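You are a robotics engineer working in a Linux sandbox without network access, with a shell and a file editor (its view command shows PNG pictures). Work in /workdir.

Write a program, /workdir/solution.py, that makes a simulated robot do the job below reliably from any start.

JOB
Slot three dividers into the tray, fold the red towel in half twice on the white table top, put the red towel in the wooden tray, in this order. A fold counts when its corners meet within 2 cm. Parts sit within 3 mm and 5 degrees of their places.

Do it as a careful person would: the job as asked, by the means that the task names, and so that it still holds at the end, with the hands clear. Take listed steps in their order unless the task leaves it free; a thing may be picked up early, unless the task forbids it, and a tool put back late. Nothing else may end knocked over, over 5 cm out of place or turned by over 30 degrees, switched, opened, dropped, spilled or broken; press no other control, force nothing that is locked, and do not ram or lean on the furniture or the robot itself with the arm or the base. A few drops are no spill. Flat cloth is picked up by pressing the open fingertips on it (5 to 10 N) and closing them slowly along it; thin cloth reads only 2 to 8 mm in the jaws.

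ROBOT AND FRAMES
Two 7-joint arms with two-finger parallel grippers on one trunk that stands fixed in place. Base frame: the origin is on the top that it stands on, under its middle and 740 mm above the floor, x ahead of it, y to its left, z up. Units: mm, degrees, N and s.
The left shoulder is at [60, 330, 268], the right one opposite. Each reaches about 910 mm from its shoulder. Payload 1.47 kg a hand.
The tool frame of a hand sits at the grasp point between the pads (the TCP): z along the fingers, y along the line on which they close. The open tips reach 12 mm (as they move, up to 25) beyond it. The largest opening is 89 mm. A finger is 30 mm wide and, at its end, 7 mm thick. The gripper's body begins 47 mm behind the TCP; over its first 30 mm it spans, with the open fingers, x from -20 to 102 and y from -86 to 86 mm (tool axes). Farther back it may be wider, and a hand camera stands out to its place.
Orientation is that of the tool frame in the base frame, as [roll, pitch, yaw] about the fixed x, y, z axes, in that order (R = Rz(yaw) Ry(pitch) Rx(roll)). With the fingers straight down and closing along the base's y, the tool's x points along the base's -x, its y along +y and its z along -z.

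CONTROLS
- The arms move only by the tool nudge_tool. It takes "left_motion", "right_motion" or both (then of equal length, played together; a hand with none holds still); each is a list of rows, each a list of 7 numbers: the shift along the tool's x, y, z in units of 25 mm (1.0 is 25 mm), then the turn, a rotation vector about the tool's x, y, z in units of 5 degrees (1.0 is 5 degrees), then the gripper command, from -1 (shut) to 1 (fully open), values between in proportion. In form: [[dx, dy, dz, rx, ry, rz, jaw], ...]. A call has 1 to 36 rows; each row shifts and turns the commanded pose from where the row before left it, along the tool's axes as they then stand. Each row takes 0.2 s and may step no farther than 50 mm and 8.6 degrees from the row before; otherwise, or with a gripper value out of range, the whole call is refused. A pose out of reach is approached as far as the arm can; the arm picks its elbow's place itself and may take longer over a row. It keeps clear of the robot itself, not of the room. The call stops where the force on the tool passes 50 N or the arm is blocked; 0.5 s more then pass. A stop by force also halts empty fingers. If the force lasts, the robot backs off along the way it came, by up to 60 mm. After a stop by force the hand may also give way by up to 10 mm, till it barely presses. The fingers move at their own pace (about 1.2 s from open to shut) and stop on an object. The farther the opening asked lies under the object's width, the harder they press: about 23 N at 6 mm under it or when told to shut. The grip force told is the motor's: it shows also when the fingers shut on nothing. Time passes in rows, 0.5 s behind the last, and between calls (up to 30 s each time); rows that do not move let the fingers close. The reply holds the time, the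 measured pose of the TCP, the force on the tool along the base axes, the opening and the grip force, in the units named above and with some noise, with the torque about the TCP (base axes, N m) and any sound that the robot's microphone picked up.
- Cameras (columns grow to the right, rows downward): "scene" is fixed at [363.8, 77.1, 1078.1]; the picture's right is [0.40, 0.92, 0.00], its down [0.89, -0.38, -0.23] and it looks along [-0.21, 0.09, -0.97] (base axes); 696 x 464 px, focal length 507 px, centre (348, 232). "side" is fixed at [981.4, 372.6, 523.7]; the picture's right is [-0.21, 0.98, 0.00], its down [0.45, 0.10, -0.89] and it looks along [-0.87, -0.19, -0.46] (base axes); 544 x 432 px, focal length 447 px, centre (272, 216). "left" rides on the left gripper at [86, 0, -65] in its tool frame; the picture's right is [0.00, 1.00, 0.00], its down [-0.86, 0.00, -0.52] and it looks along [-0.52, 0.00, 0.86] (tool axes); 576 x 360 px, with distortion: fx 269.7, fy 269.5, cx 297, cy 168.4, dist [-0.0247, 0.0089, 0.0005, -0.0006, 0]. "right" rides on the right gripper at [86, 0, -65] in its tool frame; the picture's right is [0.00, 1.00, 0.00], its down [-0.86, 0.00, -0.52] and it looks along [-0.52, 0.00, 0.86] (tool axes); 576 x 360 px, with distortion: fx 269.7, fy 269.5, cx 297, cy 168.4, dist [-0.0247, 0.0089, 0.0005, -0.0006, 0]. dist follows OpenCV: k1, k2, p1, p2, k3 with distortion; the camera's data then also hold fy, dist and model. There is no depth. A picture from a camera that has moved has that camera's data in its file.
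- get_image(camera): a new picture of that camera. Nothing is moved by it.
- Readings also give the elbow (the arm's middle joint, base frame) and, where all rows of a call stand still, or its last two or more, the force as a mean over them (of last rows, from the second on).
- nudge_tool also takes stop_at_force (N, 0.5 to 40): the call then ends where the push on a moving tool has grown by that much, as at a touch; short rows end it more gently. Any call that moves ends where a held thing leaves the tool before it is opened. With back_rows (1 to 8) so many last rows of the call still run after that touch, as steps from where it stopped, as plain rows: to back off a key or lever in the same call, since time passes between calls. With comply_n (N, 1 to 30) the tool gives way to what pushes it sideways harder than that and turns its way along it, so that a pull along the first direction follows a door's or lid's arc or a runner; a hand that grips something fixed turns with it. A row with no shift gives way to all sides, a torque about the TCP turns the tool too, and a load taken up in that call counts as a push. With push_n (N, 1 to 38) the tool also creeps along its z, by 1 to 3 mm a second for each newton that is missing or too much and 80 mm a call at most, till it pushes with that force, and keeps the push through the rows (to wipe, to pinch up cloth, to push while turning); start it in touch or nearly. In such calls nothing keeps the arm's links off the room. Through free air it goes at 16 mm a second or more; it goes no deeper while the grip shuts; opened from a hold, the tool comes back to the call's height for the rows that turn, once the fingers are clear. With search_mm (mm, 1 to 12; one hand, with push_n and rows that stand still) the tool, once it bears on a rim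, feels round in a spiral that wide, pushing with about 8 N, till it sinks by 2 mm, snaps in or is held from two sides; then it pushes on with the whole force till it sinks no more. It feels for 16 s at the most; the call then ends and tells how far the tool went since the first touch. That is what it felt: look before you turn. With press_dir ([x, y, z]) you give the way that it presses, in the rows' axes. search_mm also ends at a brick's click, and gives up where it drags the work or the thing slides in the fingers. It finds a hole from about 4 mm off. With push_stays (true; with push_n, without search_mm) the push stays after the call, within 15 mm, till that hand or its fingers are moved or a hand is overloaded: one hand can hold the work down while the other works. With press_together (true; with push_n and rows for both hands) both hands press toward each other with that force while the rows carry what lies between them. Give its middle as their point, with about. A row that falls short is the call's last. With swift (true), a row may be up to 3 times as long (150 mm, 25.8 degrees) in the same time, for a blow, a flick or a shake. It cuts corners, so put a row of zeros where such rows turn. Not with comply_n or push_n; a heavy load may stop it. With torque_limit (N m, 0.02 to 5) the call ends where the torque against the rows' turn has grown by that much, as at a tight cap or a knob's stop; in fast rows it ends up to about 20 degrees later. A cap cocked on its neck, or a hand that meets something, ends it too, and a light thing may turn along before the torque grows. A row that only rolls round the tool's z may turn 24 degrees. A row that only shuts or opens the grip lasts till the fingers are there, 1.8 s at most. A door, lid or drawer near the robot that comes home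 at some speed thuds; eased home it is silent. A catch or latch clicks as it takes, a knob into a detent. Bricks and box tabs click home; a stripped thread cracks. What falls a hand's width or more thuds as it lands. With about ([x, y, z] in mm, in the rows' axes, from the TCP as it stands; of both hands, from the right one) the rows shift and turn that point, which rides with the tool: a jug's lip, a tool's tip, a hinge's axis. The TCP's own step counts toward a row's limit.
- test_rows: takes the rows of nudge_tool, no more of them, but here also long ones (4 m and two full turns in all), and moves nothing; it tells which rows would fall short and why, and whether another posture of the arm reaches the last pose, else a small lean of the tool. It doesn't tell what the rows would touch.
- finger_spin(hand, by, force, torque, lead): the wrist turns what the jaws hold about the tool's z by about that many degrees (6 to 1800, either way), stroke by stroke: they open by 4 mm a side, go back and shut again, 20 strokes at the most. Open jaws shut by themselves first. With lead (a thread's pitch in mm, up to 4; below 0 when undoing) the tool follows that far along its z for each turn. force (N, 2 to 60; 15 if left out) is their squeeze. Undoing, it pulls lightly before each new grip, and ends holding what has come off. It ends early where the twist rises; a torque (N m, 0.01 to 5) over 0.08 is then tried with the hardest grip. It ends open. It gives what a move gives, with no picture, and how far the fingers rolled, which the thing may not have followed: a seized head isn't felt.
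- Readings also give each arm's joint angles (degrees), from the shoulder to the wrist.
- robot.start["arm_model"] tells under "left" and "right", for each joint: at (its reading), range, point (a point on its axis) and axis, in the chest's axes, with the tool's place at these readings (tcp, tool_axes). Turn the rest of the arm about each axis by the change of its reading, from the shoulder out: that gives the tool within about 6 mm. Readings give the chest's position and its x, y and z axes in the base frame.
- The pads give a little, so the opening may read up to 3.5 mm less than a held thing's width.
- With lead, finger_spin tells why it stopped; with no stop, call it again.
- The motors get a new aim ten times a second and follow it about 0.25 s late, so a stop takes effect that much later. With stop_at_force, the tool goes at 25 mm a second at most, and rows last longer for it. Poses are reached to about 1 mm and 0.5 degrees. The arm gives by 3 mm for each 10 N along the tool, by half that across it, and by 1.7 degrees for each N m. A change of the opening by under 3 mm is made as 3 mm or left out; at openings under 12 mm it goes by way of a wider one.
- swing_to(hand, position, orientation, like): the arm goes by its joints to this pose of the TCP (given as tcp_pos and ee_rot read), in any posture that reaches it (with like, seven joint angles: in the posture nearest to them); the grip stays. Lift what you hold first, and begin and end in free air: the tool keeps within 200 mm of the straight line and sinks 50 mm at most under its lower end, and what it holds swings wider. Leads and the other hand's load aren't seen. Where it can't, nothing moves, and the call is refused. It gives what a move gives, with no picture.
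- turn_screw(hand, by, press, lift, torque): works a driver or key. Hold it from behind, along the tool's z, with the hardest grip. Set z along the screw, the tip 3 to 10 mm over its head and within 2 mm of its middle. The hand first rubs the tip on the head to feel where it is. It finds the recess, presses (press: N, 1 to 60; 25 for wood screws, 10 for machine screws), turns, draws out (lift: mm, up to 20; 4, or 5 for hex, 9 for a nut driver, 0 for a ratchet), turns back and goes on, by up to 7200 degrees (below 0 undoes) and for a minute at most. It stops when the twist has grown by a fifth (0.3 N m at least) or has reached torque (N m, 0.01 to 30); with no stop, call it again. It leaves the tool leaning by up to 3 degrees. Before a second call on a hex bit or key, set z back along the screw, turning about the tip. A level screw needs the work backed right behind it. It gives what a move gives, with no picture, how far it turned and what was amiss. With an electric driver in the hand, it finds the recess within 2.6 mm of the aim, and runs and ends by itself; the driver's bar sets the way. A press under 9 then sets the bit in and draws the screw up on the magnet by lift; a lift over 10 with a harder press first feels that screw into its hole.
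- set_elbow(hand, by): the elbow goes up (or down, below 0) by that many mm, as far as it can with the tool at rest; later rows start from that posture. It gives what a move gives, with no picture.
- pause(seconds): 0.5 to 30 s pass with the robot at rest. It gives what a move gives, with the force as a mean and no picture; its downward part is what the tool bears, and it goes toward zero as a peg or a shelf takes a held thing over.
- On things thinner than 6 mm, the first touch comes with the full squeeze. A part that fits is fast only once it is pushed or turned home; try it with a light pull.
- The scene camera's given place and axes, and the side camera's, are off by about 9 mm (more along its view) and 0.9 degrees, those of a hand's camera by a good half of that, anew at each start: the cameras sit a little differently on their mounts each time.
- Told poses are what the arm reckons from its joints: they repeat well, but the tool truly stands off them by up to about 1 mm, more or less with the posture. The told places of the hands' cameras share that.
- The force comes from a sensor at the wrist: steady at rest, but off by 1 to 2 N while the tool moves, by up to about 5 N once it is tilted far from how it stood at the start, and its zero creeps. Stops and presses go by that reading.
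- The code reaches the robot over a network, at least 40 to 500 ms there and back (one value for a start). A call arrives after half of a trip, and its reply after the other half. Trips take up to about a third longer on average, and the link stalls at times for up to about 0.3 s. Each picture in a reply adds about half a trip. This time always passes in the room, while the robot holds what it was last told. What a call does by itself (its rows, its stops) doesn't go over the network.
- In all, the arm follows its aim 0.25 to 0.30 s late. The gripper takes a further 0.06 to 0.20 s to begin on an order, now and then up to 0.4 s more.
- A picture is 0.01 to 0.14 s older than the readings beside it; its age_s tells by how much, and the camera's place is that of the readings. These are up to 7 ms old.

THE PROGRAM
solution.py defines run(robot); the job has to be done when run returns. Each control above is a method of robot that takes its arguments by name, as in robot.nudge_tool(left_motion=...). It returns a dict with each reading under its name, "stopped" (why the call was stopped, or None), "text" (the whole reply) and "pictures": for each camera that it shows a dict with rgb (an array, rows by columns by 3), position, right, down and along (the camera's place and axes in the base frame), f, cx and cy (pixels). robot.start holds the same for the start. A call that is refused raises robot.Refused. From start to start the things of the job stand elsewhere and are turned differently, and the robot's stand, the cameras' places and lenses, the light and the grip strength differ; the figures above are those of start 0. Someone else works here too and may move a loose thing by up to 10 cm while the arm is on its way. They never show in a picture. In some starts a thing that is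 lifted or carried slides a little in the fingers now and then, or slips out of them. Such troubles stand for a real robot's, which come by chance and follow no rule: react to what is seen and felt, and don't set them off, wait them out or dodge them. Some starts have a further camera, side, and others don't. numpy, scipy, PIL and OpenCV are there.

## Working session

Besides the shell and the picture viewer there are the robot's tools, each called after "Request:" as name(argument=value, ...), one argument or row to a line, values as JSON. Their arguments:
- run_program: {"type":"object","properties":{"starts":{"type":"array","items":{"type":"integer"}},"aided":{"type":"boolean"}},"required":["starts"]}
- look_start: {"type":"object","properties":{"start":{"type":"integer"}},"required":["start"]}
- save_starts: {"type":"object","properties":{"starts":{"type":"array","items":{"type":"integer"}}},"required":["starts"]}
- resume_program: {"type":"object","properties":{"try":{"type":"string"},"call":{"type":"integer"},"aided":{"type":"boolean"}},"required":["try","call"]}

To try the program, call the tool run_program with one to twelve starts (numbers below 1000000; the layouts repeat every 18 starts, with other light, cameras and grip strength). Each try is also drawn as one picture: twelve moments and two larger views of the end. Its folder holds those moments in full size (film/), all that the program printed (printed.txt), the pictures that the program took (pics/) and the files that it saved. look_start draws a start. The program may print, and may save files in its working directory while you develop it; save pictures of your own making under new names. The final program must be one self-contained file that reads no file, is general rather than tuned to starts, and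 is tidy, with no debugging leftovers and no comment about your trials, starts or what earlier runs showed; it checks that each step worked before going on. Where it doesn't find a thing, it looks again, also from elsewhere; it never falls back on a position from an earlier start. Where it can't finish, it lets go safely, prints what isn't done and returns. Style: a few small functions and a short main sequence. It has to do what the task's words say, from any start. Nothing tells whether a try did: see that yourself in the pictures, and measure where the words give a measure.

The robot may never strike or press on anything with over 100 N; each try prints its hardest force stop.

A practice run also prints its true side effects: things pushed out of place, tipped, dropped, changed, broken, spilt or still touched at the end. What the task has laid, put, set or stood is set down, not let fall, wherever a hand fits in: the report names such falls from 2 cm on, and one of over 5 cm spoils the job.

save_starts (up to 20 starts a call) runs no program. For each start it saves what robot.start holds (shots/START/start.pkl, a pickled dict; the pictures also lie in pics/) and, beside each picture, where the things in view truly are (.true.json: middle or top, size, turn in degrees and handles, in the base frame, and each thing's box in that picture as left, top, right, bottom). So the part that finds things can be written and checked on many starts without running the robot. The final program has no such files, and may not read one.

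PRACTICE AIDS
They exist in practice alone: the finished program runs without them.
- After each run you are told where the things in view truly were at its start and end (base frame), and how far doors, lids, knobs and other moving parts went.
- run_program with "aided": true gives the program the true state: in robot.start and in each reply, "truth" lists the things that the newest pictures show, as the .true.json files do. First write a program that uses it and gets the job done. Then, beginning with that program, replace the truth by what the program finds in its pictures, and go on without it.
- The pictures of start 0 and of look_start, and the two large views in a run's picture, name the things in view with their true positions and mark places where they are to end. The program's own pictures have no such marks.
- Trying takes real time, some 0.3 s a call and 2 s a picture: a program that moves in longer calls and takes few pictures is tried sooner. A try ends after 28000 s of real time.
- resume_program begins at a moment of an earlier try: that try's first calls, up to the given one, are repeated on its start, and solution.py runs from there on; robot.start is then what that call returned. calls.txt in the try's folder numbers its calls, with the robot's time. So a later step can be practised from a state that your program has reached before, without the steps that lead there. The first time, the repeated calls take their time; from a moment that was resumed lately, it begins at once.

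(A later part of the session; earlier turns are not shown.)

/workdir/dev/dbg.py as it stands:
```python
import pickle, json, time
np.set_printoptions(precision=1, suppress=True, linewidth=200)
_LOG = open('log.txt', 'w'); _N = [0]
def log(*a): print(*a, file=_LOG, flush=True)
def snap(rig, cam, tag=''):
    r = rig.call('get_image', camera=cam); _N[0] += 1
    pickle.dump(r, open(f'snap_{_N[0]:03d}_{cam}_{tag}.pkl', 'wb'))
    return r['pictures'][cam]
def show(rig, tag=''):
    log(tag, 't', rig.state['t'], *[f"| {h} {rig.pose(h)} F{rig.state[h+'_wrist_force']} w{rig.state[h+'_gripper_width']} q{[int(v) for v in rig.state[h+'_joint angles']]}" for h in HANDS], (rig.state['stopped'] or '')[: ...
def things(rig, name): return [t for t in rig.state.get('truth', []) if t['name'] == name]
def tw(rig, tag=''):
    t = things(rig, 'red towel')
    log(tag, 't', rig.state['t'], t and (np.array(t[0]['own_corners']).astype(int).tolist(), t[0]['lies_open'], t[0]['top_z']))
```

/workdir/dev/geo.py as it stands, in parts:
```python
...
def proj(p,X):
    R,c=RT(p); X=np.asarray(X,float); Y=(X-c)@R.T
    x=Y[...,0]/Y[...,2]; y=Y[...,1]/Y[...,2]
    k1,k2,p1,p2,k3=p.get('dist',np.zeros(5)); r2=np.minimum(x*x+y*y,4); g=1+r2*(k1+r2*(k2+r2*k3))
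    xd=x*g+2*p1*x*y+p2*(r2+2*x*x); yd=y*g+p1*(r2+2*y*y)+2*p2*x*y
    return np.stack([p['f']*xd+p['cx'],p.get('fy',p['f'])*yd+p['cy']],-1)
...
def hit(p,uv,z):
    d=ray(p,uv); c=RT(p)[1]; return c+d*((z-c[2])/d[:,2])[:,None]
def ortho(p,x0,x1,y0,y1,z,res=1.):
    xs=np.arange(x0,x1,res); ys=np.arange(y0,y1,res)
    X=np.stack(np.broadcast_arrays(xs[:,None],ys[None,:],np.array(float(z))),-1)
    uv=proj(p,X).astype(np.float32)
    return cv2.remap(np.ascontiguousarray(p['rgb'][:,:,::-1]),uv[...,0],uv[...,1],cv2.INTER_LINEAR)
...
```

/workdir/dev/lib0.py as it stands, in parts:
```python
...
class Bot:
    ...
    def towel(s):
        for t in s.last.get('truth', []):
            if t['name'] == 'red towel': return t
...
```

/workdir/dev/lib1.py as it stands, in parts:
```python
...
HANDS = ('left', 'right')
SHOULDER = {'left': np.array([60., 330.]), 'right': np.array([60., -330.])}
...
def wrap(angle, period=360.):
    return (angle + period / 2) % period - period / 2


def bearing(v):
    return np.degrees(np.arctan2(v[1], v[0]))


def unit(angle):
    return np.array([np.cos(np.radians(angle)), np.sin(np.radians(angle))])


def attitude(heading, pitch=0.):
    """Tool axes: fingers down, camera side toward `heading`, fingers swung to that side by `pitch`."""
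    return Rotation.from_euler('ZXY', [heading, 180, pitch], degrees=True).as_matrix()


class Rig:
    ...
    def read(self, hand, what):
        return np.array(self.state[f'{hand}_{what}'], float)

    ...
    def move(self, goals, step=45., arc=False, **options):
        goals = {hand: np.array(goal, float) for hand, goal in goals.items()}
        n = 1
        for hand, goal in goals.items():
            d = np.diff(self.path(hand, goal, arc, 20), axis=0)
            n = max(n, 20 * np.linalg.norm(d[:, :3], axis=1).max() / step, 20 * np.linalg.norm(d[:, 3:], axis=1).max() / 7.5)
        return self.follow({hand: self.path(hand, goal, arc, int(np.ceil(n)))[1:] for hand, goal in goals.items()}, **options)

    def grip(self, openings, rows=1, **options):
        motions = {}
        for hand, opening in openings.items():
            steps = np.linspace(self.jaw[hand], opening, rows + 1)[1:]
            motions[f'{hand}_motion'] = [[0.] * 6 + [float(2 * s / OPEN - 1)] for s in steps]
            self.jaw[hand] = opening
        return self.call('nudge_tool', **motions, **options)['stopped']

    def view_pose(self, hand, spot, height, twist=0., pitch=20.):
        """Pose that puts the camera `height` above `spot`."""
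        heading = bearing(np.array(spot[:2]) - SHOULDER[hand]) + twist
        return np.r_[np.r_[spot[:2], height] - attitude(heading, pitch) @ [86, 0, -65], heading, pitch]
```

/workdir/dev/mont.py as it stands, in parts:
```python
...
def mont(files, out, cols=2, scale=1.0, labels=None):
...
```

Request:
run_program(
  starts=[0,1,2,3,4,6,8,9,10,13,16,17],
  aided=true,
)

```text
start 0: the program ran to its end; ended at 20 s after 9 calls; force stops 0; side effects: none; picture: runs/006_start0/film.png
truly, at the start (base frame, mm): tray divider middle [280.0, -180.0, 30.0], turned 178.0 degrees; tray divider middle [281.0, -140.0, 30.0], turned 178.0 degrees; tray divider middle [282.0, -100.0, 30.0], turned 178.0 degrees; red towel middle [234.0, 113.0, 22.0], its own corners [[336.0, 174.0, 1.0], [249.0, 229.0, 1.0], [83.0, 60.0, 1.0], [291.0, 15.0, 1.0]], 28% lying open; white table top top [100.0, 200.0, 0.0], turned 90.0 degrees; wooden tray top [274.0, 550.0, 6.0], turned 90.0 degrees; wooden tray middle [222.0, 550.0, 20.0], turned 90.0 degrees; slotted block middle [281.0, -140.0, 11.0], turned 178.0 degrees
truly, at the end (base frame, mm): tray divider middle [280.0, -180.0, 30.0], turned 178.0 degrees; tray divider middle [281.0, -140.0, 30.0], turned 178.0 degrees; tray divider middle [282.0, -100.0, 30.0], turned 178.0 degrees; red towel middle [234.0, 113.0, 22.0], its own corners [[336.0, 174.0, 1.0], [249.0, 229.0, 1.0], [83.0, 60.0, 1.0], [291.0, 15.0, 1.0]], 28% lying open; white table top top [100.0, 200.0, 0.0], turned 90.0 degrees; wooden tray top [274.0, 550.0, 6.0], turned 90.0 degrees; slotted block middle [281.0, -140.0, 11.0], turned 178.0 degrees

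start 1: the program ran to its end; ended at 19 s after 9 calls; force stops 0; side effects: none; picture: runs/006_start1/film.png
truly, at the start (base frame, mm): tray divider middle [252.0, 208.0, 30.0], turned -15.0 degrees; tray divider middle [242.0, 169.0, 30.0], turned -15.0 degrees; tray divider middle [232.0, 130.0, 30.0], turned -15.0 degrees; red towel middle [175.0, -136.0, 20.0], its own corners [[95.0, -208.0, 1.0], [210.0, -229.0, 1.0], [315.0, -55.0, 1.0], [97.0, 13.0, 1.0]], 31% lying open; white table top top [300.0, -200.0, 0.0], turned -90.0 degrees; wooden tray top [126.0, -550.0, 6.0], turned -90.0 degrees; slotted block middle [242.0, 169.0, 11.0], turned -15.0 degrees; wooden tray middle [178.0, -550.0, 20.0], turned -90.0 degrees
truly, at the end (base frame, mm): tray divider middle [252.0, 208.0, 30.0], turned -15.0 degrees; tray divider middle [242.0, 169.0, 30.0], turned -15.0 degrees; tray divider middle [232.0, 130.0, 30.0], turned -15.0 degrees; red towel middle [175.0, -136.0, 20.0], its own corners [[95.0, -208.0, 1.0], [210.0, -229.0, 1.0], [315.0, -55.0, 1.0], [97.0, 13.0, 1.0]], 31% lying open; white table top top [300.0, -200.0, 0.0], turned -90.0 degrees; wooden tray top [126.0, -550.0, 6.0], turned -90.0 degrees; slotted block middle [242.0, 169.0, 11.0], turned -15.0 degrees

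start 2: the program ran to its end; ended at 19 s after 9 calls; force stops 0; side effects: none; picture: runs/006_start2/film.png
truly, at the start (base frame, mm): tray divider middle [136.0, 160.0, 30.0], turned 22.0 degrees; tray divider middle [151.0, 123.0, 30.0], turned 22.0 degrees; tray divider middle [167.0, 86.0, 30.0], turned 22.0 degrees; red towel middle [188.0, -98.0, 20.0], its own corners [[94.0, -147.0, 5.0], [196.0, -199.0, 1.0], [335.0, -49.0, 1.0], [130.0, -23.0, 3.0]], 25% lying open; white table top top [300.0, -200.0, 0.0], turned -90.0 degrees; wooden tray top [126.0, -550.0, 6.0], turned -90.0 degrees; wooden tray middle [178.0, -550.0, 20.0], turned -90.0 degrees
truly, at the end (base frame, mm): tray divider middle [136.0, 160.0, 30.0], turned 22.0 degrees; tray divider middle [151.0, 123.0, 30.0], turned 22.0 degrees; tray divider middle [167.0, 86.0, 30.0], turned 22.0 degrees; red towel middle [188.0, -98.0, 20.0], its own corners [[94.0, -147.0, 5.0], [196.0, -199.0, 1.0], [335.0, -49.0, 1.0], [130.0, -23.0, 3.0]], 25% lying open; white table top top [300.0, -200.0, 0.0], turned -90.0 degrees; wooden tray top [126.0, -550.0, 6.0], turned -90.0 degrees; slotted block middle [151.0, 123.0, 11.0], turned 22.0 degrees

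start 3: the program ran to its end; ended at 19 s after 9 calls; force stops 0; side effects: none; picture: runs/006_start3/film.png
truly, at the start (base frame, mm): tray divider middle [258.0, -259.0, 30.0], turned 168.0 degrees; tray divider middle [267.0, -220.0, 30.0], turned 168.0 degrees; tray divider middle [275.0, -181.0, 30.0], turned 168.0 degrees; red towel middle [214.0, 59.0, 20.0], its own corners [[311.0, 133.0, 1.0], [210.0, 167.0, 1.0], [68.0, -6.0, 1.0], [228.0, -105.0, 1.0]], 30% lying open; white table top top [100.0, 200.0, 0.0], turned 90.0 degrees; wooden tray top [274.0, 550.0, 6.0], turned 90.0 degrees; slotted block middle [267.0, -220.0, 11.0], turned 168.0 degrees; wooden tray middle [222.0, 550.0, 20.0], turned 90.0 degrees
truly, at the end (base frame, mm): tray divider middle [258.0, -259.0, 30.0], turned 168.0 degrees; tray divider middle [267.0, -220.0, 30.0], turned 168.0 degrees; tray divider middle [275.0, -181.0, 30.0], turned 168.0 degrees; red towel middle [214.0, 59.0, 20.0], its own corners [[311.0, 133.0, 1.0], [210.0, 167.0, 1.0], [68.0, -6.0, 1.0], [228.0, -105.0, 1.0]], 30% lying open; white table top top [100.0, 200.0, 0.0], turned 90.0 degrees; wooden tray top [274.0, 550.0, 6.0], turned 90.0 degrees; slotted block middle [267.0, -220.0, 11.0], turned 168.0 degrees

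start 4: the program ran to its end; ended at 20 s after 9 calls; force stops 0; side effects: none; picture: runs/006_start4/film.png
truly, at the start (base frame, mm): tray divider middle [161.0, 178.0, 30.0], turned -3.0 degrees; tray divider middle [159.0, 138.0, 30.0], turned -3.0 degrees; tray divider middle [157.0, 98.0, 30.0], turned -3.0 degrees; red towel middle [282.0, -118.0, 19.0], its own corners [[170.0, -180.0, 14.0], [279.0, -217.0, 1.0], [411.0, -76.0, 1.0], [257.0, 4.0, 1.0]], 23% lying open; white table top top [300.0, -200.0, 0.0], turned -90.0 degrees; wooden tray top [126.0, -550.0, 6.0], turned -90.0 degrees; wooden tray middle [178.0, -550.0, 20.0], turned -90.0 degrees; slotted block middle [159.0, 138.0, 11.0], turned -3.0 degrees
truly, at the end (base frame, mm): tray divider middle [161.0, 178.0, 30.0], turned -3.0 degrees; tray divider middle [159.0, 138.0, 30.0], turned -3.0 degrees; tray divider middle [157.0, 98.0, 30.0], turned -3.0 degrees; red towel middle [282.0, -118.0, 19.0], its own corners [[170.0, -180.0, 14.0], [279.0, -217.0, 1.0], [411.0, -76.0, 1.0], [257.0, 4.0, 1.0]], 23% lying open; white table top top [300.0, -200.0, 0.0], turned -90.0 degrees; wooden tray top [126.0, -550.0, 6.0], turned -90.0 degrees; slotted block middle [159.0, 138.0, 11.0], turned -3.0 degrees

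start 6: the program ran to its end; ended at 21 s after 9 calls; force stops 0; side effects: none; picture: runs/006_start6/film.png
truly, at the start (base frame, mm): tray divider middle [153.0, 223.0, 30.0], turned 21.0 degrees; tray divider middle [167.0, 185.0, 30.0], turned 21.0 degrees; tray divider middle [182.0, 148.0, 30.0], turned 21.0 degrees; red towel middle [271.0, -126.0, 20.0], its own corners [[185.0, -196.0, 1.0], [287.0, -238.0, 3.0], [398.0, -54.0, 1.0], [226.0, -36.0, 1.0]], 22% lying open; white table top top [300.0, -200.0, 0.0], turned -90.0 degrees; wooden tray top [126.0, -550.0, 6.0], turned -90.0 degrees; wooden tray middle [178.0, -550.0, 20.0], turned -90.0 degrees
truly, at the end (base frame, mm): tray divider middle [153.0, 223.0, 30.0], turned 21.0 degrees; tray divider middle [167.0, 185.0, 30.0], turned 21.0 degrees; tray divider middle [182.0, 148.0, 30.0], turned 21.0 degrees; red towel middle [271.0, -126.0, 20.0], its own corners [[185.0, -196.0, 1.0], [287.0, -238.0, 3.0], [398.0, -54.0, 1.0], [226.0, -36.0, 1.0]], 22% lying open; white table top top [300.0, -200.0, 0.0], turned -90.0 degrees; wooden tray top [126.0, -550.0, 6.0], turned -90.0 degrees; slotted block middle [167.0, 185.0, 11.0], turned 21.0 degrees

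start 8: the program ran to its end; ended at 20 s after 9 calls; force stops 0; side effects: none; picture: runs/006_start8/film.png
truly, at the start (base frame, mm): tray divider middle [262.0, -159.0, 30.0], turned 145.0 degrees; tray divider middle [284.0, -126.0, 30.0], turned 145.0 degrees; tray divider middle [307.0, -93.0, 30.0], turned 145.0 degrees; red towel middle [210.0, 162.0, 20.0], its own corners [[270.0, 258.0, 1.0], [165.0, 260.0, 3.0], [83.0, 53.0, 1.0], [297.0, 104.0, 1.0]], 28% lying open; white table top top [100.0, 200.0, 0.0], turned 90.0 degrees; wooden tray top [274.0, 550.0, 6.0], turned 90.0 degrees; wooden tray middle [222.0, 550.0, 20.0], turned 90.0 degrees; slotted block middle [284.0, -126.0, 11.0], turned 145.0 degrees
truly, at the end (base frame, mm): tray divider middle [262.0, -159.0, 30.0], turned 145.0 degrees; tray divider middle [284.0, -126.0, 30.0], turned 145.0 degrees; tray divider middle [307.0, -93.0, 30.0], turned 145.0 degrees; red towel middle [210.0, 162.0, 20.0], its own corners [[270.0, 258.0, 1.0], [165.0, 260.0, 3.0], [83.0, 53.0, 1.0], [297.0, 104.0, 1.0]], 28% lying open; wooden tray top [274.0, 550.0, 6.0], turned 90.0 degrees; slotted block middle [284.0, -126.0, 11.0], turned 145.0 degrees

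start 9: the program ran to its end; ended at 23 s after 9 calls; force stops 0; side effects: none; picture: runs/006_start9/film.png
truly, at the start (base frame, mm): tray divider middle [294.0, -148.0, 30.0], turned 160.0 degrees; tray divider middle [308.0, -110.0, 30.0], turned 160.0 degrees; tray divider middle [322.0, -72.0, 30.0], turned 160.0 degrees; red towel middle [235.0, 147.0, 19.0], its own corners [[316.0, 213.0, 1.0], [206.0, 245.0, 1.0], [103.0, 62.0, 1.0], [262.0, 0.0, 1.0]], 27% lying open; white table top top [100.0, 200.0, 0.0], turned 90.0 degrees; wooden tray top [274.0, 550.0, 6.0], turned 90.0 degrees; wooden tray middle [222.0, 550.0, 20.0], turned 90.0 degrees; slotted block middle [308.0, -110.0, 11.0], turned 160.0 degrees
truly, at the end (base frame, mm): tray divider middle [294.0, -148.0, 30.0], turned 160.0 degrees; tray divider middle [308.0, -110.0, 30.0], turned 160.0 degrees; tray divider middle [322.0, -72.0, 30.0], turned 160.0 degrees; red towel middle [235.0, 147.0, 19.0], its own corners [[316.0, 213.0, 1.0], [206.0, 245.0, 1.0], [103.0, 62.0, 1.0], [262.0, 0.0, 1.0]], 27% lying open; white table top top [100.0, 200.0, 0.0], turned 90.0 degrees; wooden tray top [274.0, 550.0, 6.0], turned 90.0 degrees; slotted block middle [308.0, -110.0, 11.0], turned 160.0 degrees

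start 10: the program ran to its end; ended at 18 s after 9 calls; force stops 0; side effects: none; picture: runs/006_start10/film.png
truly, at the start (base frame, mm): tray divider middle [296.0, -152.0, 30.0], turned 173.0 degrees; tray divider middle [301.0, -112.0, 30.0], turned 173.0 degrees; tray divider middle [306.0, -72.0, 30.0], turned 173.0 degrees; red towel middle [234.0, 74.0, 20.0], its own corners [[328.0, 141.0, 1.0], [240.0, 188.0, 23.0], [83.0, 20.0, 1.0], [293.0, -11.0, 3.0]], 26% lying open; white table top top [100.0, 200.0, 0.0], turned 90.0 degrees; wooden tray top [274.0, 550.0, 6.0], turned 90.0 degrees; wooden tray middle [222.0, 550.0, 20.0], turned 90.0 degrees; slotted block middle [301.0, -112.0, 11.0], turned 173.0 degrees
truly, at the end (base frame, mm): tray divider middle [296.0, -152.0, 30.0], turned 173.0 degrees; tray divider middle [301.0, -112.0, 30.0], turned 173.0 degrees; tray divider middle [306.0, -72.0, 30.0], turned 173.0 degrees; red towel middle [234.0, 74.0, 20.0], its own corners [[328.0, 141.0, 1.0], [240.0, 188.0, 23.0], [83.0, 20.0, 1.0], [293.0, -11.0, 3.0]], 26% lying open; white table top top [100.0, 200.0, 0.0], turned 90.0 degrees; wooden tray top [274.0, 550.0, 6.0], turned 90.0 degrees; slotted block middle [301.0, -112.0, 11.0], turned 173.0 degrees

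start 13: the program ran to its end; ended at 21 s after 9 calls; force stops 0; side effects: none; picture: runs/006_start13/film.png
truly, at the start (base frame, mm): tray divider middle [318.0, -179.0, 30.0], turned -177.0 degrees; tray divider middle [315.0, -139.0, 30.0], turned -177.0 degrees; tray divider middle [313.0, -99.0, 30.0], turned -177.0 degrees; red towel middle [181.0, 156.0, 20.0], its own corners [[283.0, 217.0, 1.0], [199.0, 269.0, 1.0], [53.0, 121.0, 1.0], [138.0, 0.0, 1.0]], 26% lying open; white table top top [100.0, 200.0, 0.0], turned 90.0 degrees; wooden tray top [274.0, 550.0, 6.0], turned 90.0 degrees; wooden tray middle [222.0, 550.0, 20.0], turned 90.0 degrees; slotted block middle [315.0, -139.0, 11.0], turned -177.0 degrees
truly, at the end (base frame, mm): tray divider middle [318.0, -179.0, 30.0], turned -177.0 degrees; tray divider middle [315.0, -139.0, 30.0], turned -177.0 degrees; tray divider middle [313.0, -99.0, 30.0], turned -177.0 degrees; red towel middle [181.0, 156.0, 20.0], its own corners [[283.0, 217.0, 1.0], [199.0, 269.0, 1.0], [53.0, 121.0, 1.0], [138.0, 0.0, 1.0]], 26% lying open; wooden tray top [274.0, 550.0, 6.0], turned 90.0 degrees; slotted block middle [315.0, -139.0, 11.0], turned -177.0 degrees

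start 16: the program ran to its end; ended at 21 s after 9 calls; force stops 0; side effects: none; picture: runs/006_start16/film.png
truly, at the start (base frame, mm): tray divider middle [202.0, 131.0, 30.0], turned -27.0 degrees; tray divider middle [184.0, 96.0, 30.0], turned -27.0 degrees; tray divider middle [166.0, 60.0, 30.0], turned -27.0 degrees; red towel middle [237.0, -160.0, 19.0], its own corners [[176.0, -231.0, 1.0], [275.0, -259.0, 1.0], [335.0, -42.0, 1.0], [170.0, -8.0, 1.0]], 27% lying open; white table top top [300.0, -250.0, 0.0], turned -90.0 degrees; wooden tray top [125.0, -600.0, 6.0], turned -90.0 degrees; wooden tray middle [178.0, -600.0, 20.0], turned -90.0 degrees; slotted block middle [184.0, 96.0, 11.0], turned -27.0 degrees
truly, at the end (base frame, mm): tray divider middle [202.0, 131.0, 30.0], turned -27.0 degrees; tray divider middle [184.0, 96.0, 30.0], turned -27.0 degrees; tray divider middle [166.0, 60.0, 30.0], turned -27.0 degrees; red towel middle [237.0, -160.0, 19.0], its own corners [[176.0, -231.0, 1.0], [275.0, -259.0, 1.0], [335.0, -42.0, 1.0], [170.0, -8.0, 1.0]], 27% lying open; white table top top [300.0, -250.0, 0.0], turned -90.0 degrees; wooden tray top [125.0, -600.0, 6.0], turned -90.0 degrees; slotted block middle [184.0, 96.0, 11.0], turned -27.0 degrees

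start 17: the program ran to its end; ended at 21 s after 9 calls; force stops 0; side effects: none; picture: runs/006_start17/film.png
truly, at the start (base frame, mm): tray divider middle [301.0, -268.0, 30.0], turned 165.0 degrees; tray divider middle [312.0, -229.0, 30.0], turned 165.0 degrees; tray divider middle [322.0, -191.0, 30.0], turned 165.0 degrees; red towel middle [182.0, 146.0, 20.0], its own corners [[288.0, 191.0, 1.0], [175.0, 245.0, 1.0], [37.0, 114.0, 1.0], [213.0, 84.0, 42.0]], 26% lying open; white table top top [100.0, 200.0, 0.0], turned 90.0 degrees; wooden tray top [274.0, 550.0, 6.0], turned 90.0 degrees; wooden tray middle [222.0, 550.0, 20.0], turned 90.0 degrees; slotted block middle [312.0, -229.0, 11.0], turned 165.0 degrees
truly, at the end (base frame, mm): tray divider middle [301.0, -268.0, 30.0], turned 165.0 degrees; tray divider middle [312.0, -229.0, 30.0], turned 165.0 degrees; tray divider middle [322.0, -191.0, 30.0], turned 165.0 degrees; red towel middle [182.0, 146.0, 20.0], its own corners [[288.0, 191.0, 1.0], [175.0, 245.0, 1.0], [37.0, 114.0, 1.0], [213.0, 84.0, 42.0]], 26% lying open; white table top top [100.0, 200.0, 0.0], turned 90.0 degrees; wooden tray top [274.0, 550.0, 6.0], turned 90.0 degrees; slotted block middle [312.0, -229.0, 11.0], turned 165.0 degrees
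```

```bash
cd /workdir/dev; python3 -c "
from geo import *; from mont import mont
ims=[];lab=[]
for d in sorted(glob.glob('../runs/006_*')):
    r=pickle.load(open(glob.glob(d+'/snap*towel.pkl')[0],'rb')); p=list(r['pictures'].values())[0]
    t=[t for t in r['truth'] if t['name']=='red towel'][0]
    c=t['centre']; x0,y0=c[0]-180,c[1]-200
    o=ortho(p,x0,x0+360,y0,y0+400,5,.9)
    o=np.clip(o*(170/np.median(o)),0,255).astype(np.uint8)
    for i,k in enumerate(t['own_corners']):
        q=hit(p,proj(p,k),5)[0]; u=(int((q[1]-y0)/.9),int((q[0]-x0)/.9))
        cv2.circle(o,u,4,(0,255,0),1); cv2.putText(o,str(i),(u[0]+5,u[1]),0,.5,(255,0,0))
    ims.append(o);lab.append(d[-7:])
mont(ims,'../view/a.png',4,1,lab)
ims=[]
for d in ['0','16']:
  ims+=sorted(f for f in glob.glob('../runs/006_start'+d+'/pics/*.png') if '000_' not in f and 'x')
mont([ims[i] for i in (0,1,4,5,6,9)],'../view/b.png',3,.9)
"; cat ../runs/006_start0/log.txt ../runs/006_start16/log.txt
```

```text
 t 5.7 | left [326.9 330.2 440.7   0.   10.1] F[0.0, 0.1, -0.2] w88.8 q[-7, -44, 3, 120, 3, 93, -3] | right [ 326.4 -330.1  440.2    0.1   10. ] F[-0.1, 0.2, -0.3] w88.8 q[0, -44, 0, 120, 0, 93, 0] 
 t 10.1 | left [229.1 498.4 341.1  44.8   9.8] F[0.0, -0.1, -0.2] w88.8 q[-29, -57, -8, 142, -8, 84, 10] | right [213.7  61.6 236.8  68.6  21.8] F[0.1, -0.5, 0.1] w88.8 q[36, -27, 30, 145, 23, 38, -17] 
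 t 19.7 | left [258.2 -89.3 165.8 -64.7  21.8] F[-0.1, 0.1, 0.4] w88.8 q[33, -9, 32, 144, 12, 21, -8] | right [ 326.2 -331.1  440.5   -0.    10. ] F[-0.1, 0.2, 0.1] w88.8 q[0, -44, 0, 120, 0, 93, 0] 
 t 5.8 | left [325.9 330.4 441.3   0.   10. ] F[-0.1, -0.1, 0.0] w88.8 q[1, -44, -1, 120, -1, 93, 1] | right [ 326.4 -329.7  441.5    0.2   10.1] F[0.0, 0.0, -0.1] w88.8 q[-3, -44, 1, 120, 1, 93, -2] 
 t 10.4 | left [ 218.1 -108.7  237.7  -70.    22.2] F[-0.2, -0.2, 0.3] w88.8 q[36, -17, 32, 138, 16, 35, -12] | right [ 196.9 -538.6  340.7  -57.     9.6] F[0.4, 0.0, 0.4] w88.8 q[-31, -56, -14, 141, -14, 84, 17] 
 t 20.4 | left [328.8 329.7 441.6  -0.1   9.9] F[0.2, -0.3, 0.1] w88.8 q[2, -43, -1, 120, -1, 93, 1] | right [167.4  42.4 165.2  73.9  21.9] F[0.0, -0.1, -0.1] w88.8 q[53, -25, 23, 158, 21, 24, -15] 
```

View /workdir/view/a.png

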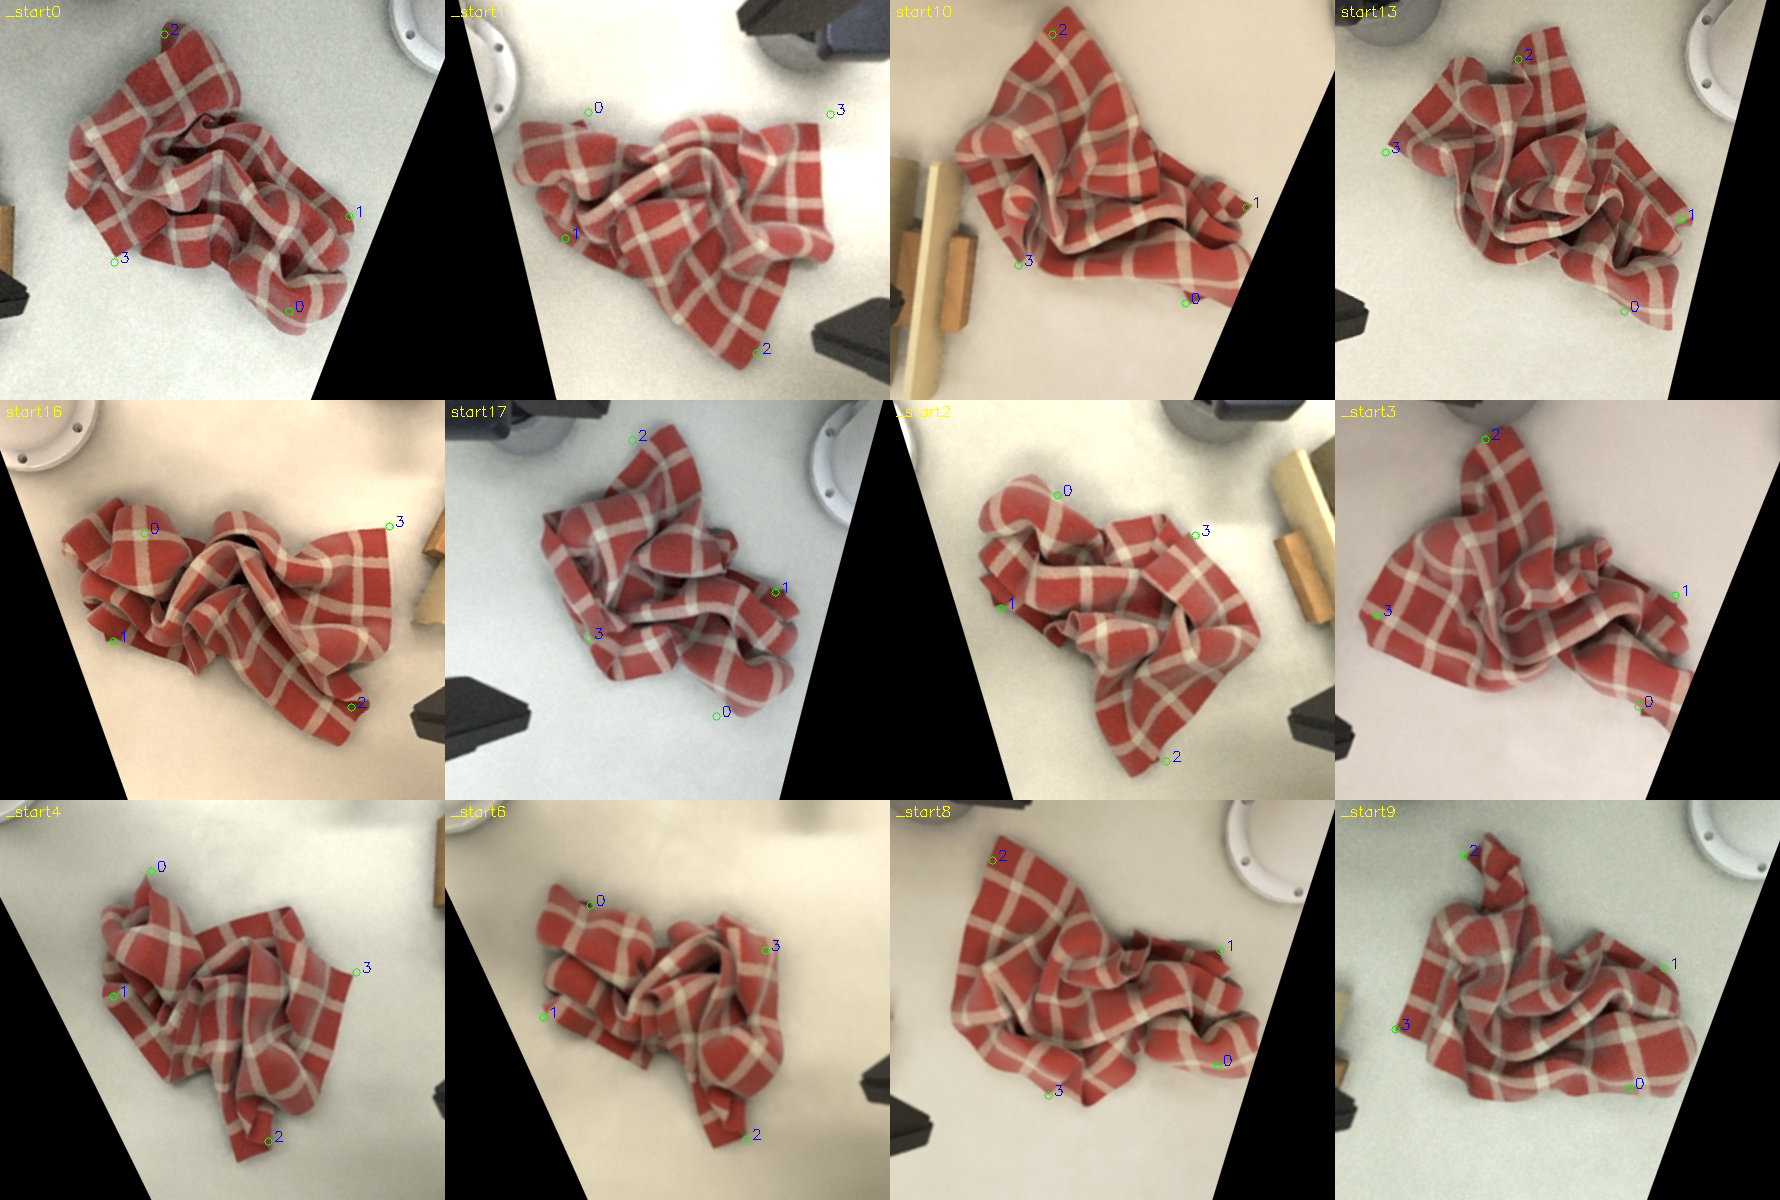

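View /workdir/view/b.png

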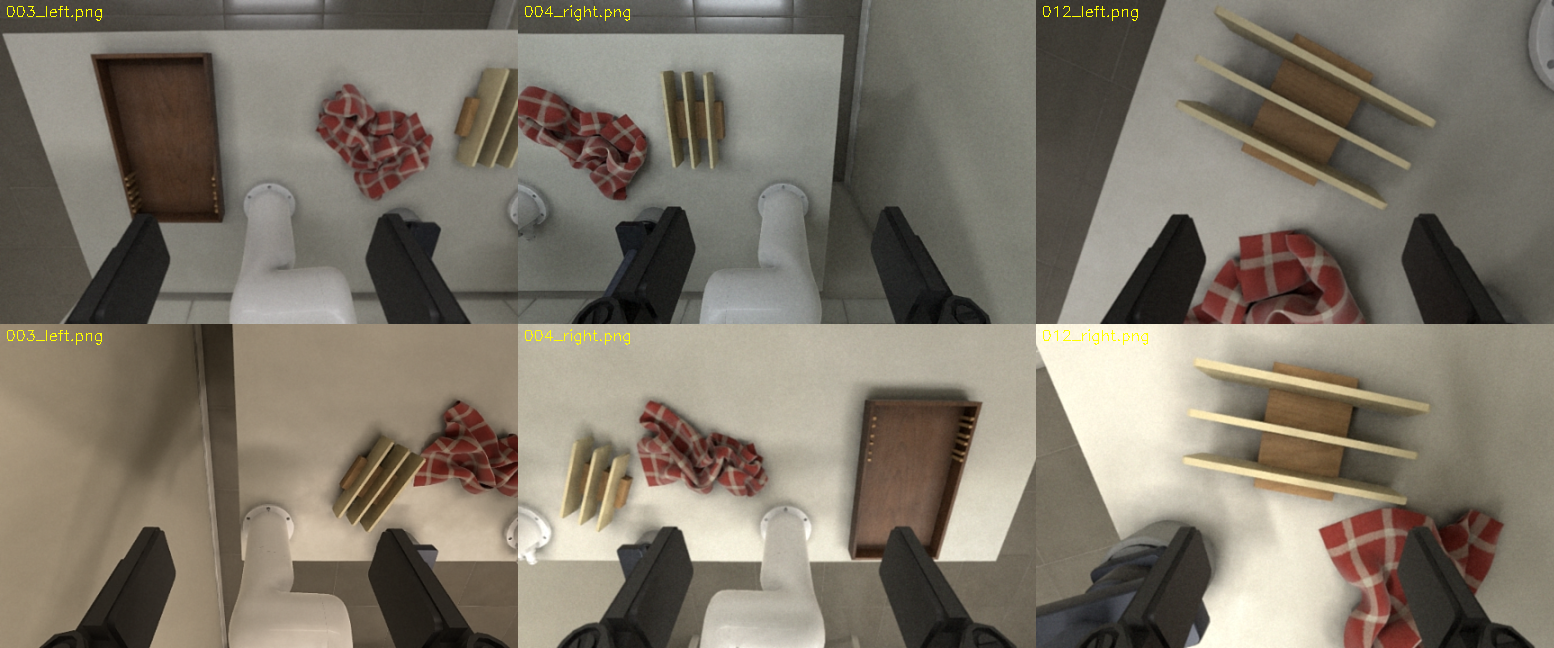

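```bash
cd /workdir/dev; python3 -c "
from geo import *; from mont import mont
ims=[]
for f in ['006_start0/pics/012_left.png','006_start16/pics/012_right.png']:
    im=cv2.imread('../runs/'+f)[200:360,60:530].astype(float)
    ims.append(((im/255)**.5*255).astype(np.uint8))
mont(ims,'../view/a.png',1,3.4)
for s in range(0,18,3):
    d=pickle.load(open(f'../shots/{s}/start.pkl','rb'))
    for h in ('left','right'):
        p=d['pictures'][h]
        from scipy.spatial.transform import Rotation as Rot
        R=Rot.from_euler('xyz',d[h+'_ee_rot'],degrees=True).as_matrix()
        np.set_printoptions(precision=3)
        print(s,h,p['rgb'].shape,p['f'],p['cx'],p['cy'],p['dist'],R.T@(p['position']-d[h+'_tcp_pos']),R.T@p['along'],R.T@p['right'])
"
```

```text
0 left (360, 576, 3) 269.7 297.0 168.4 [-0.025  0.009  0.001 -0.001  0.   ] [ 86.2   0.3 -64.1] [-0.518 -0.002  0.856] [-0.002  1.     0.001]
0 right (360, 576, 3) 269.7 297.0 168.4 [-0.025  0.009  0.001 -0.001  0.   ] [ 85.5  -0.4 -64.3] [-0.518 -0.001  0.855] [-0.001  1.     0.001]
3 left (360, 576, 3) 269.7 297.0 168.4 [-0.025  0.009  0.001 -0.001  0.   ] [ 86.   -0.1 -63.9] [-0.519  0.002  0.855] [ 0.002  1.    -0.001]
3 right (360, 576, 3) 269.7 297.0 168.4 [-0.025  0.009  0.001 -0.001  0.   ] [ 86.401  -0.749 -64.4  ] [-0.519  0.001  0.855] [-0.     1.    -0.001]
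6 left (360, 576, 3) 269.7 297.0 168.4 [-0.025  0.009  0.001 -0.001  0.   ] [ 86.2   -0.15 -64.1 ] [-0.518 -0.     0.855] [-0.001  1.     0.   ]
6 right (360, 576, 3) 269.7 297.0 168.4 [-0.025  0.009  0.001 -0.001  0.   ] [ 88.   -0.8 -63.7] [-0.518  0.     0.855] [0.001 1.    0.   ]
9 left (360, 576, 3) 269.7 297.0 168.4 [-0.025  0.009  0.001 -0.001  0.   ] [ 86.213   0.35  -64.05 ] [-0.518  0.     0.855] [-0.  1. -0.]
9 right (360, 576, 3) 269.7 297.0 168.4 [-0.025  0.009  0.001 -0.001  0.   ] [ 85.6   0.5 -64.4] [-0.517 -0.     0.856] [-0.001  1.     0.   ]
12 left (360, 576, 3) 269.7 297.0 168.4 [-0.025  0.009  0.001 -0.001  0.   ] [ 86.   -0.1 -63.8] [-0.517 -0.001  0.856] [-0.     1.     0.001]
12 right (360, 576, 3) 269.7 297.0 168.4 [-0.025  0.009  0.001 -0.001  0.   ] [ 87.   -0.8 -64.5] [-0.517  0.     0.856] [-0.  1. -0.]
15 left (360, 576, 3) 269.7 297.0 168.4 [-0.025  0.009  0.001 -0.001  0.   ] [ 86.3  -0.2 -64.1] [-0.518 -0.001  0.855] [-0.001  1.     0.   ]
15 right (360, 576, 3) 269.7 297.0 168.4 [-0.025  0.009  0.001 -0.001  0.   ] [ 87.1  -0.3 -64.5] [-0.519 -0.001  0.855] [-0.001  1.     0.   ]
```

View /workdir/view/a.png

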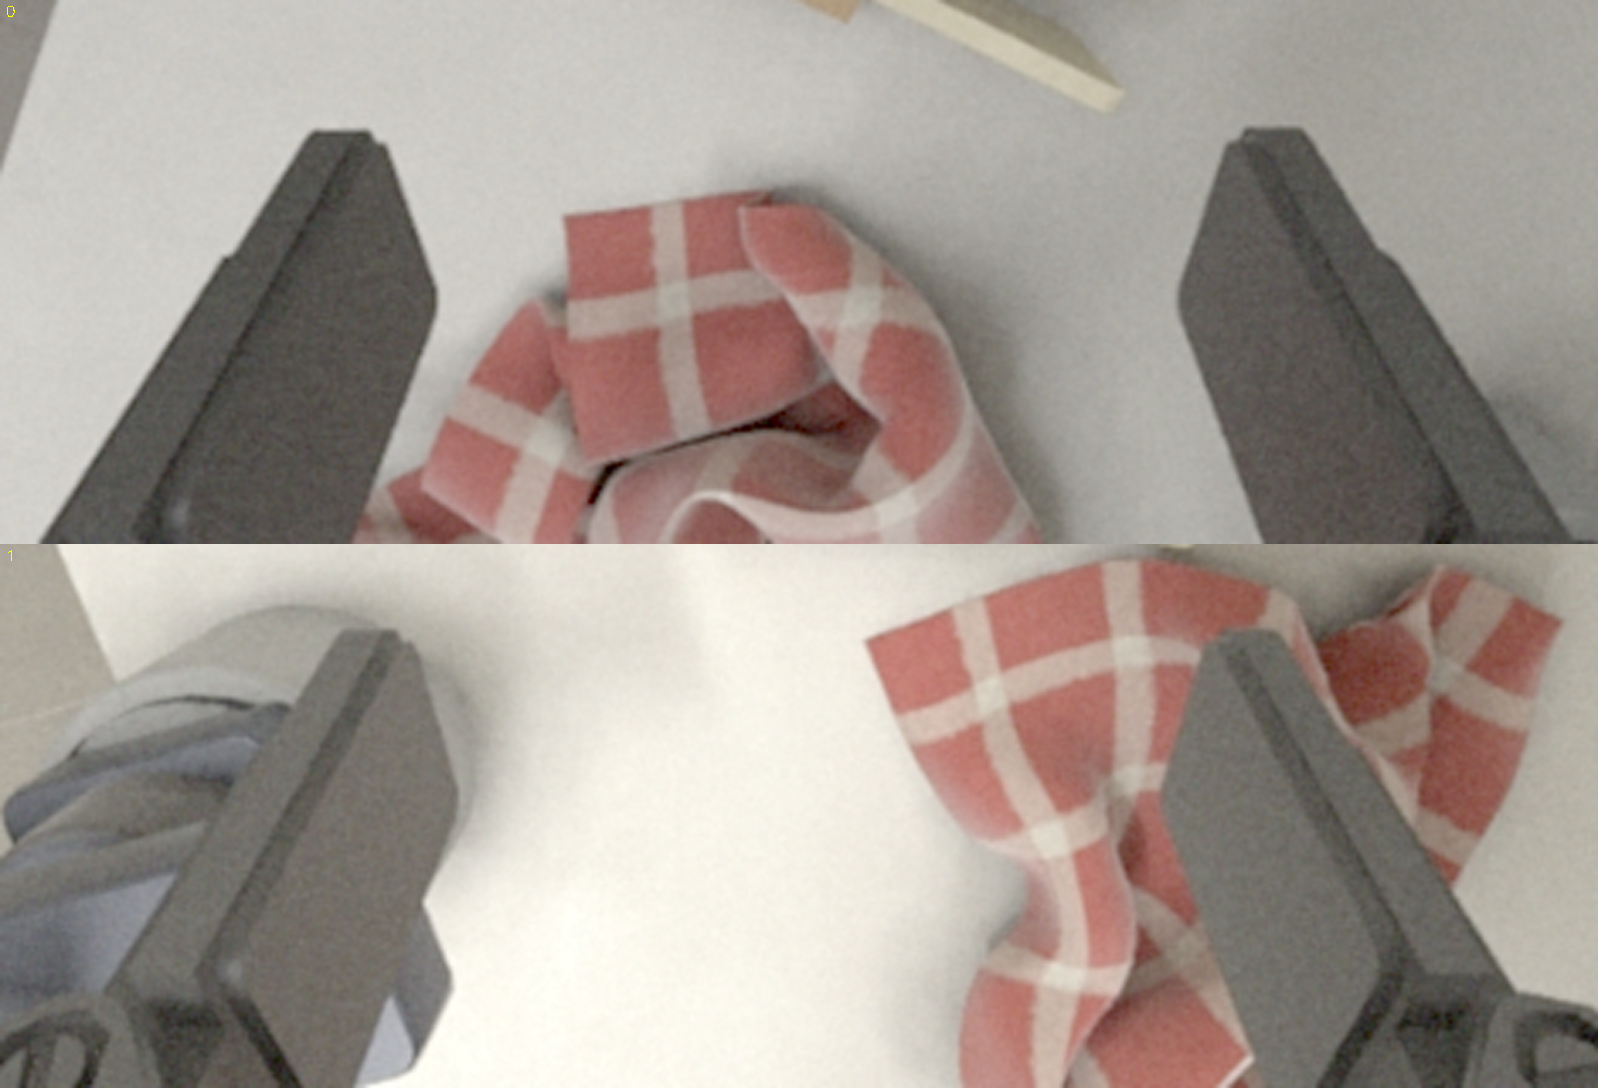

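```bash
cd /workdir/dev; python3 -c "
from geo import *; from mont import mont
from scipy.spatial.transform import Rotation as Rot
np.set_printoptions(precision=2)
for s in (6,0,16):
  for f in [f'../shots/{s}/start.pkl']+sorted(glob.glob(f'../runs/006_start{s}/snap*')):
    d=pickle.load(open(f,'rb'))
    for h in ('right',):
        if h not in d['pictures']: continue
        p=d['pictures'][h]
        R=Rot.from_euler('xyz',d[h+'_ee_rot'],degrees=True).as_matrix()
        print(s,h,R.T@(p['position']-d[h+'_tcp_pos']),100*R.T@p['along'],100*R.T@p['right'],d[h+'_gripper_width'],p['age_s'])
ims=[]
for s in (0,1,2,3,4,6):
  for h in ('left','right'):
    I=[cv2.imread(f).astype(float) for f in glob.glob(f'../runs/006_start{s}/pics/*{h}.png')]
    ims.append(np.max(I,0).astype(np.uint8)[180:])
mont(ims,'../view/a.png',3,1)
"
```

```text
6 right [ 88.   -0.8 -63.7] [-51.82   0.03  85.52] [  0.06 100.     0.  ] 88.9 0.044Traceback (most recent call last):
  File "<string>", line 11, in <module>
    R=Rot.from_euler('xyz',d[h+'_ee_rot'],degrees=True).as_matrix()
                           ~^^^^^^^^^^^^^
KeyError: 'right_ee_rot'
```

View /workdir/view/a.png

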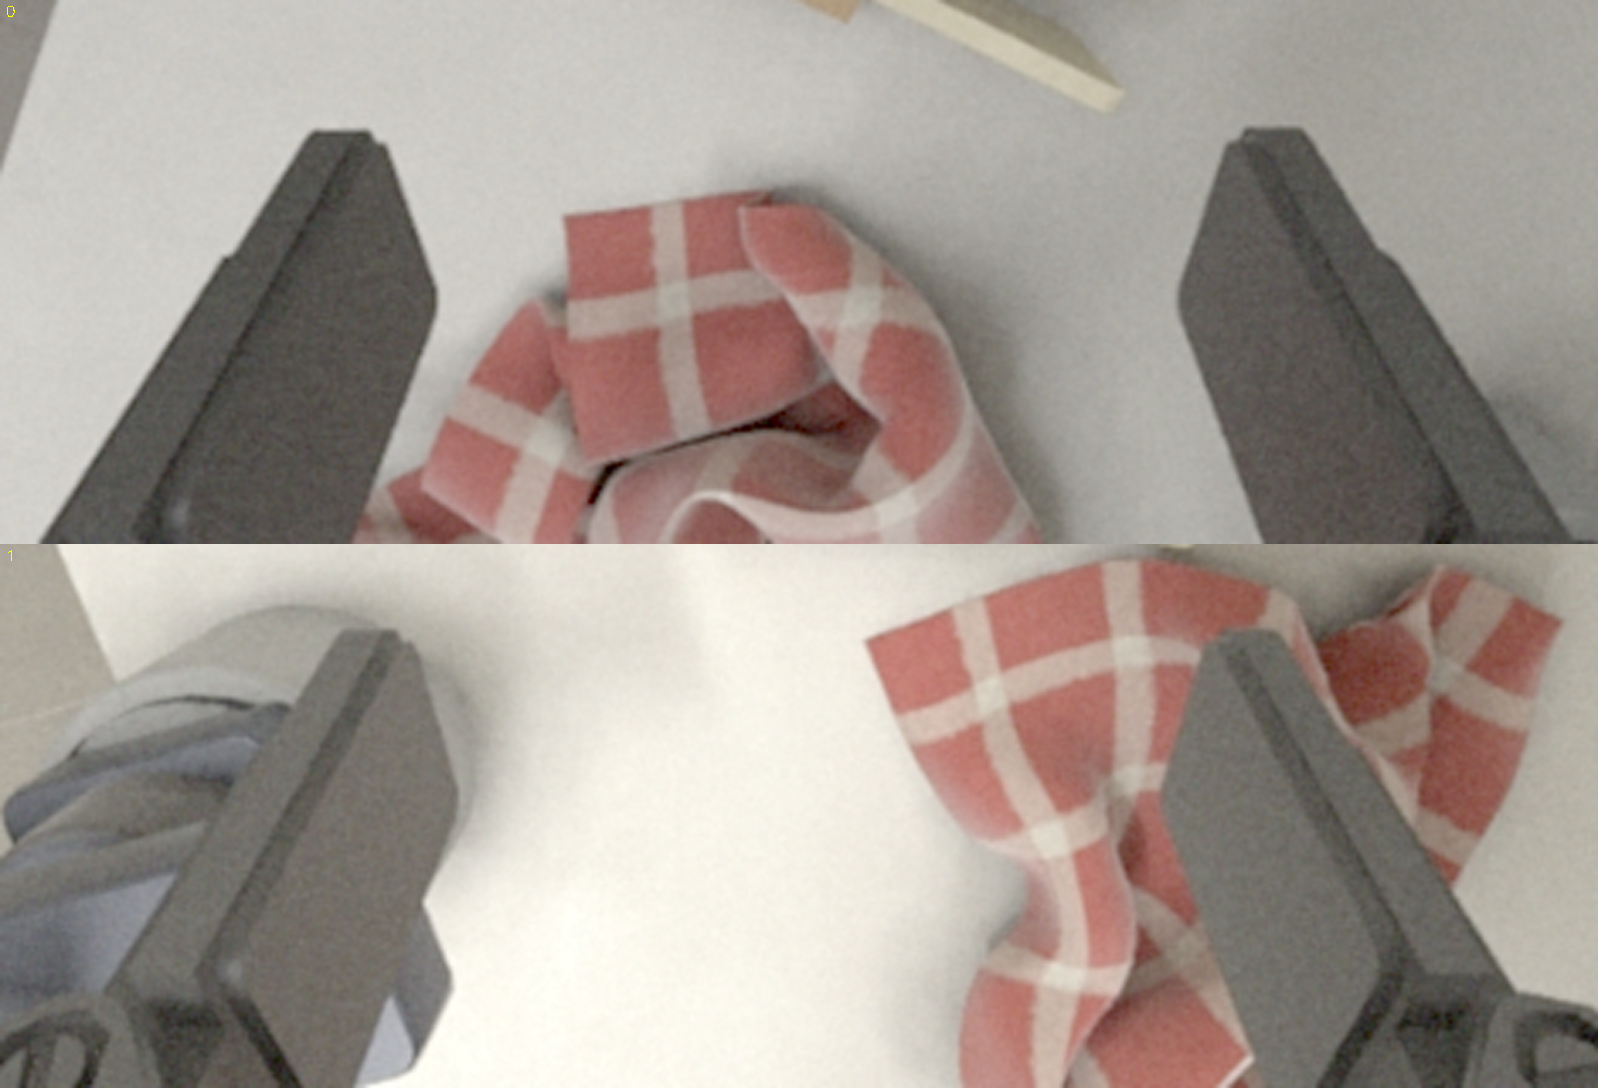

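```bash
cd /workdir/dev; python3 - <<'EOF'
s=open('dbg.py').read()
s=s.replace("pickle.dump(r, open(","pickle.dump({**rig.state, **r}, open(")
s=s.replace("def things(rig, name): return [t for t in rig.state.get('truth', []) if t['name'] == name]","def things(rig, name): return [t for t in rig.state.get('truth', []) if t['name'] == name]")
open('dbg.py','w').write(s)
EOF
cat > e6.py <<'EOF'
def run(robot):
    g = Rig(robot)
    T = [t for t in things(g, 'wooden tray') if 'centre' in t][0]; tray = np.array(T['centre'])
    free = np.array([t for t in things(g, 'wooden tray') if 'top' in t][0]['top'])
    D = things(g, 'tray divider')
    near, far = HANDS if tray[1] > 0 else HANDS[::-1]
    sg = np.sign(tray[1]); ax = np.sign(tray[0] - free[0])
    g.move({h: g.view_pose(h, SHOULDER[h] + [340, 0], 520, 0, 10) for h in HANDS}, arc=True); show(g)
    for h in HANDS: snap(g, h, 'survey')
    g.move({h: g.view_pose(h, SHOULDER[h] + [370, 0], 280, 0, 30) for h in HANDS}, arc=True); show(g)
    for h in HANDS: snap(g, h, 'fingers')
    g.move({far: g.view_pose(far, SHOULDER[far] + [340, 0], 520, 0, 10)}, arc=True)
    def heading(xy, line): 
        az = bearing(np.array(xy[:2]) - SHOULDER[near]); return az + wrap(line - az, 180)
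    def over(xy, h, z, pitch, back):
        return np.r_[np.r_[np.array(xy[:2]) + unit(h) * back, z] - attitude(h, pitch) @ [86, 0, -65], h, pitch]
    for k, d in enumerate(sorted(D, key=lambda d: -sg * d['centre'][1])):
        c = np.array(d['centre']); h = heading(c, d['yaw'])
        g.jaw[near] = 89
        g.move({near: over(c, h, 260, 25, 35)}, arc=True); show(g, 'view'); snap(g, near, f'div{k}')
        g.jaw[near] = 26
        g.move({near: [*c[:2], 100, h, 0]}); g.move({near: [*c[:2], 55, h, 0]}, step=15); show(g, 'down')
        g.grip({near: 0}); show(g, 'grip'); log(things(g, 'tray divider'))
        g.move({near: [*c[:2], 100, h, 0]}, step=10); g.move({near: [*c[:2], 180, h, 0]}); snap(g, near, f'held{k}')
        s = tray[:2] + [ax * (145 - 35 * k), 0]; h = heading(s, 90)
        g.move({near: over(s, h, 260, 25, 35)}, arc=True); show(g, 'view'); snap(g, near, f'slot{k}')
        g.move({near: [*s, 105, h, 0]}); show(g, 'hover'); g.move({near: [*s, 95, h, 0]}); show(g, 'hover'); snap(g, near, f'hover{k}'); log(things(g, 'tray divider'))
        g.move({near: [*s, 50, h, 0]}, step=3, stop_at_force=4); show(g, 'in'); log(g.state[near + '_wrist_torque']); log(things(g, 'tray divider'))
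        g.grip({near: 22}); g.move({near: [*s, 180, h, 0]}, step=20)
    g.move({near: over(s, h, 260, 25, 35)}); snap(g, near, 'done')
EOF
cat lib1.py dbg.py e6.py > ../solution.py
```

```text
(no output)
```

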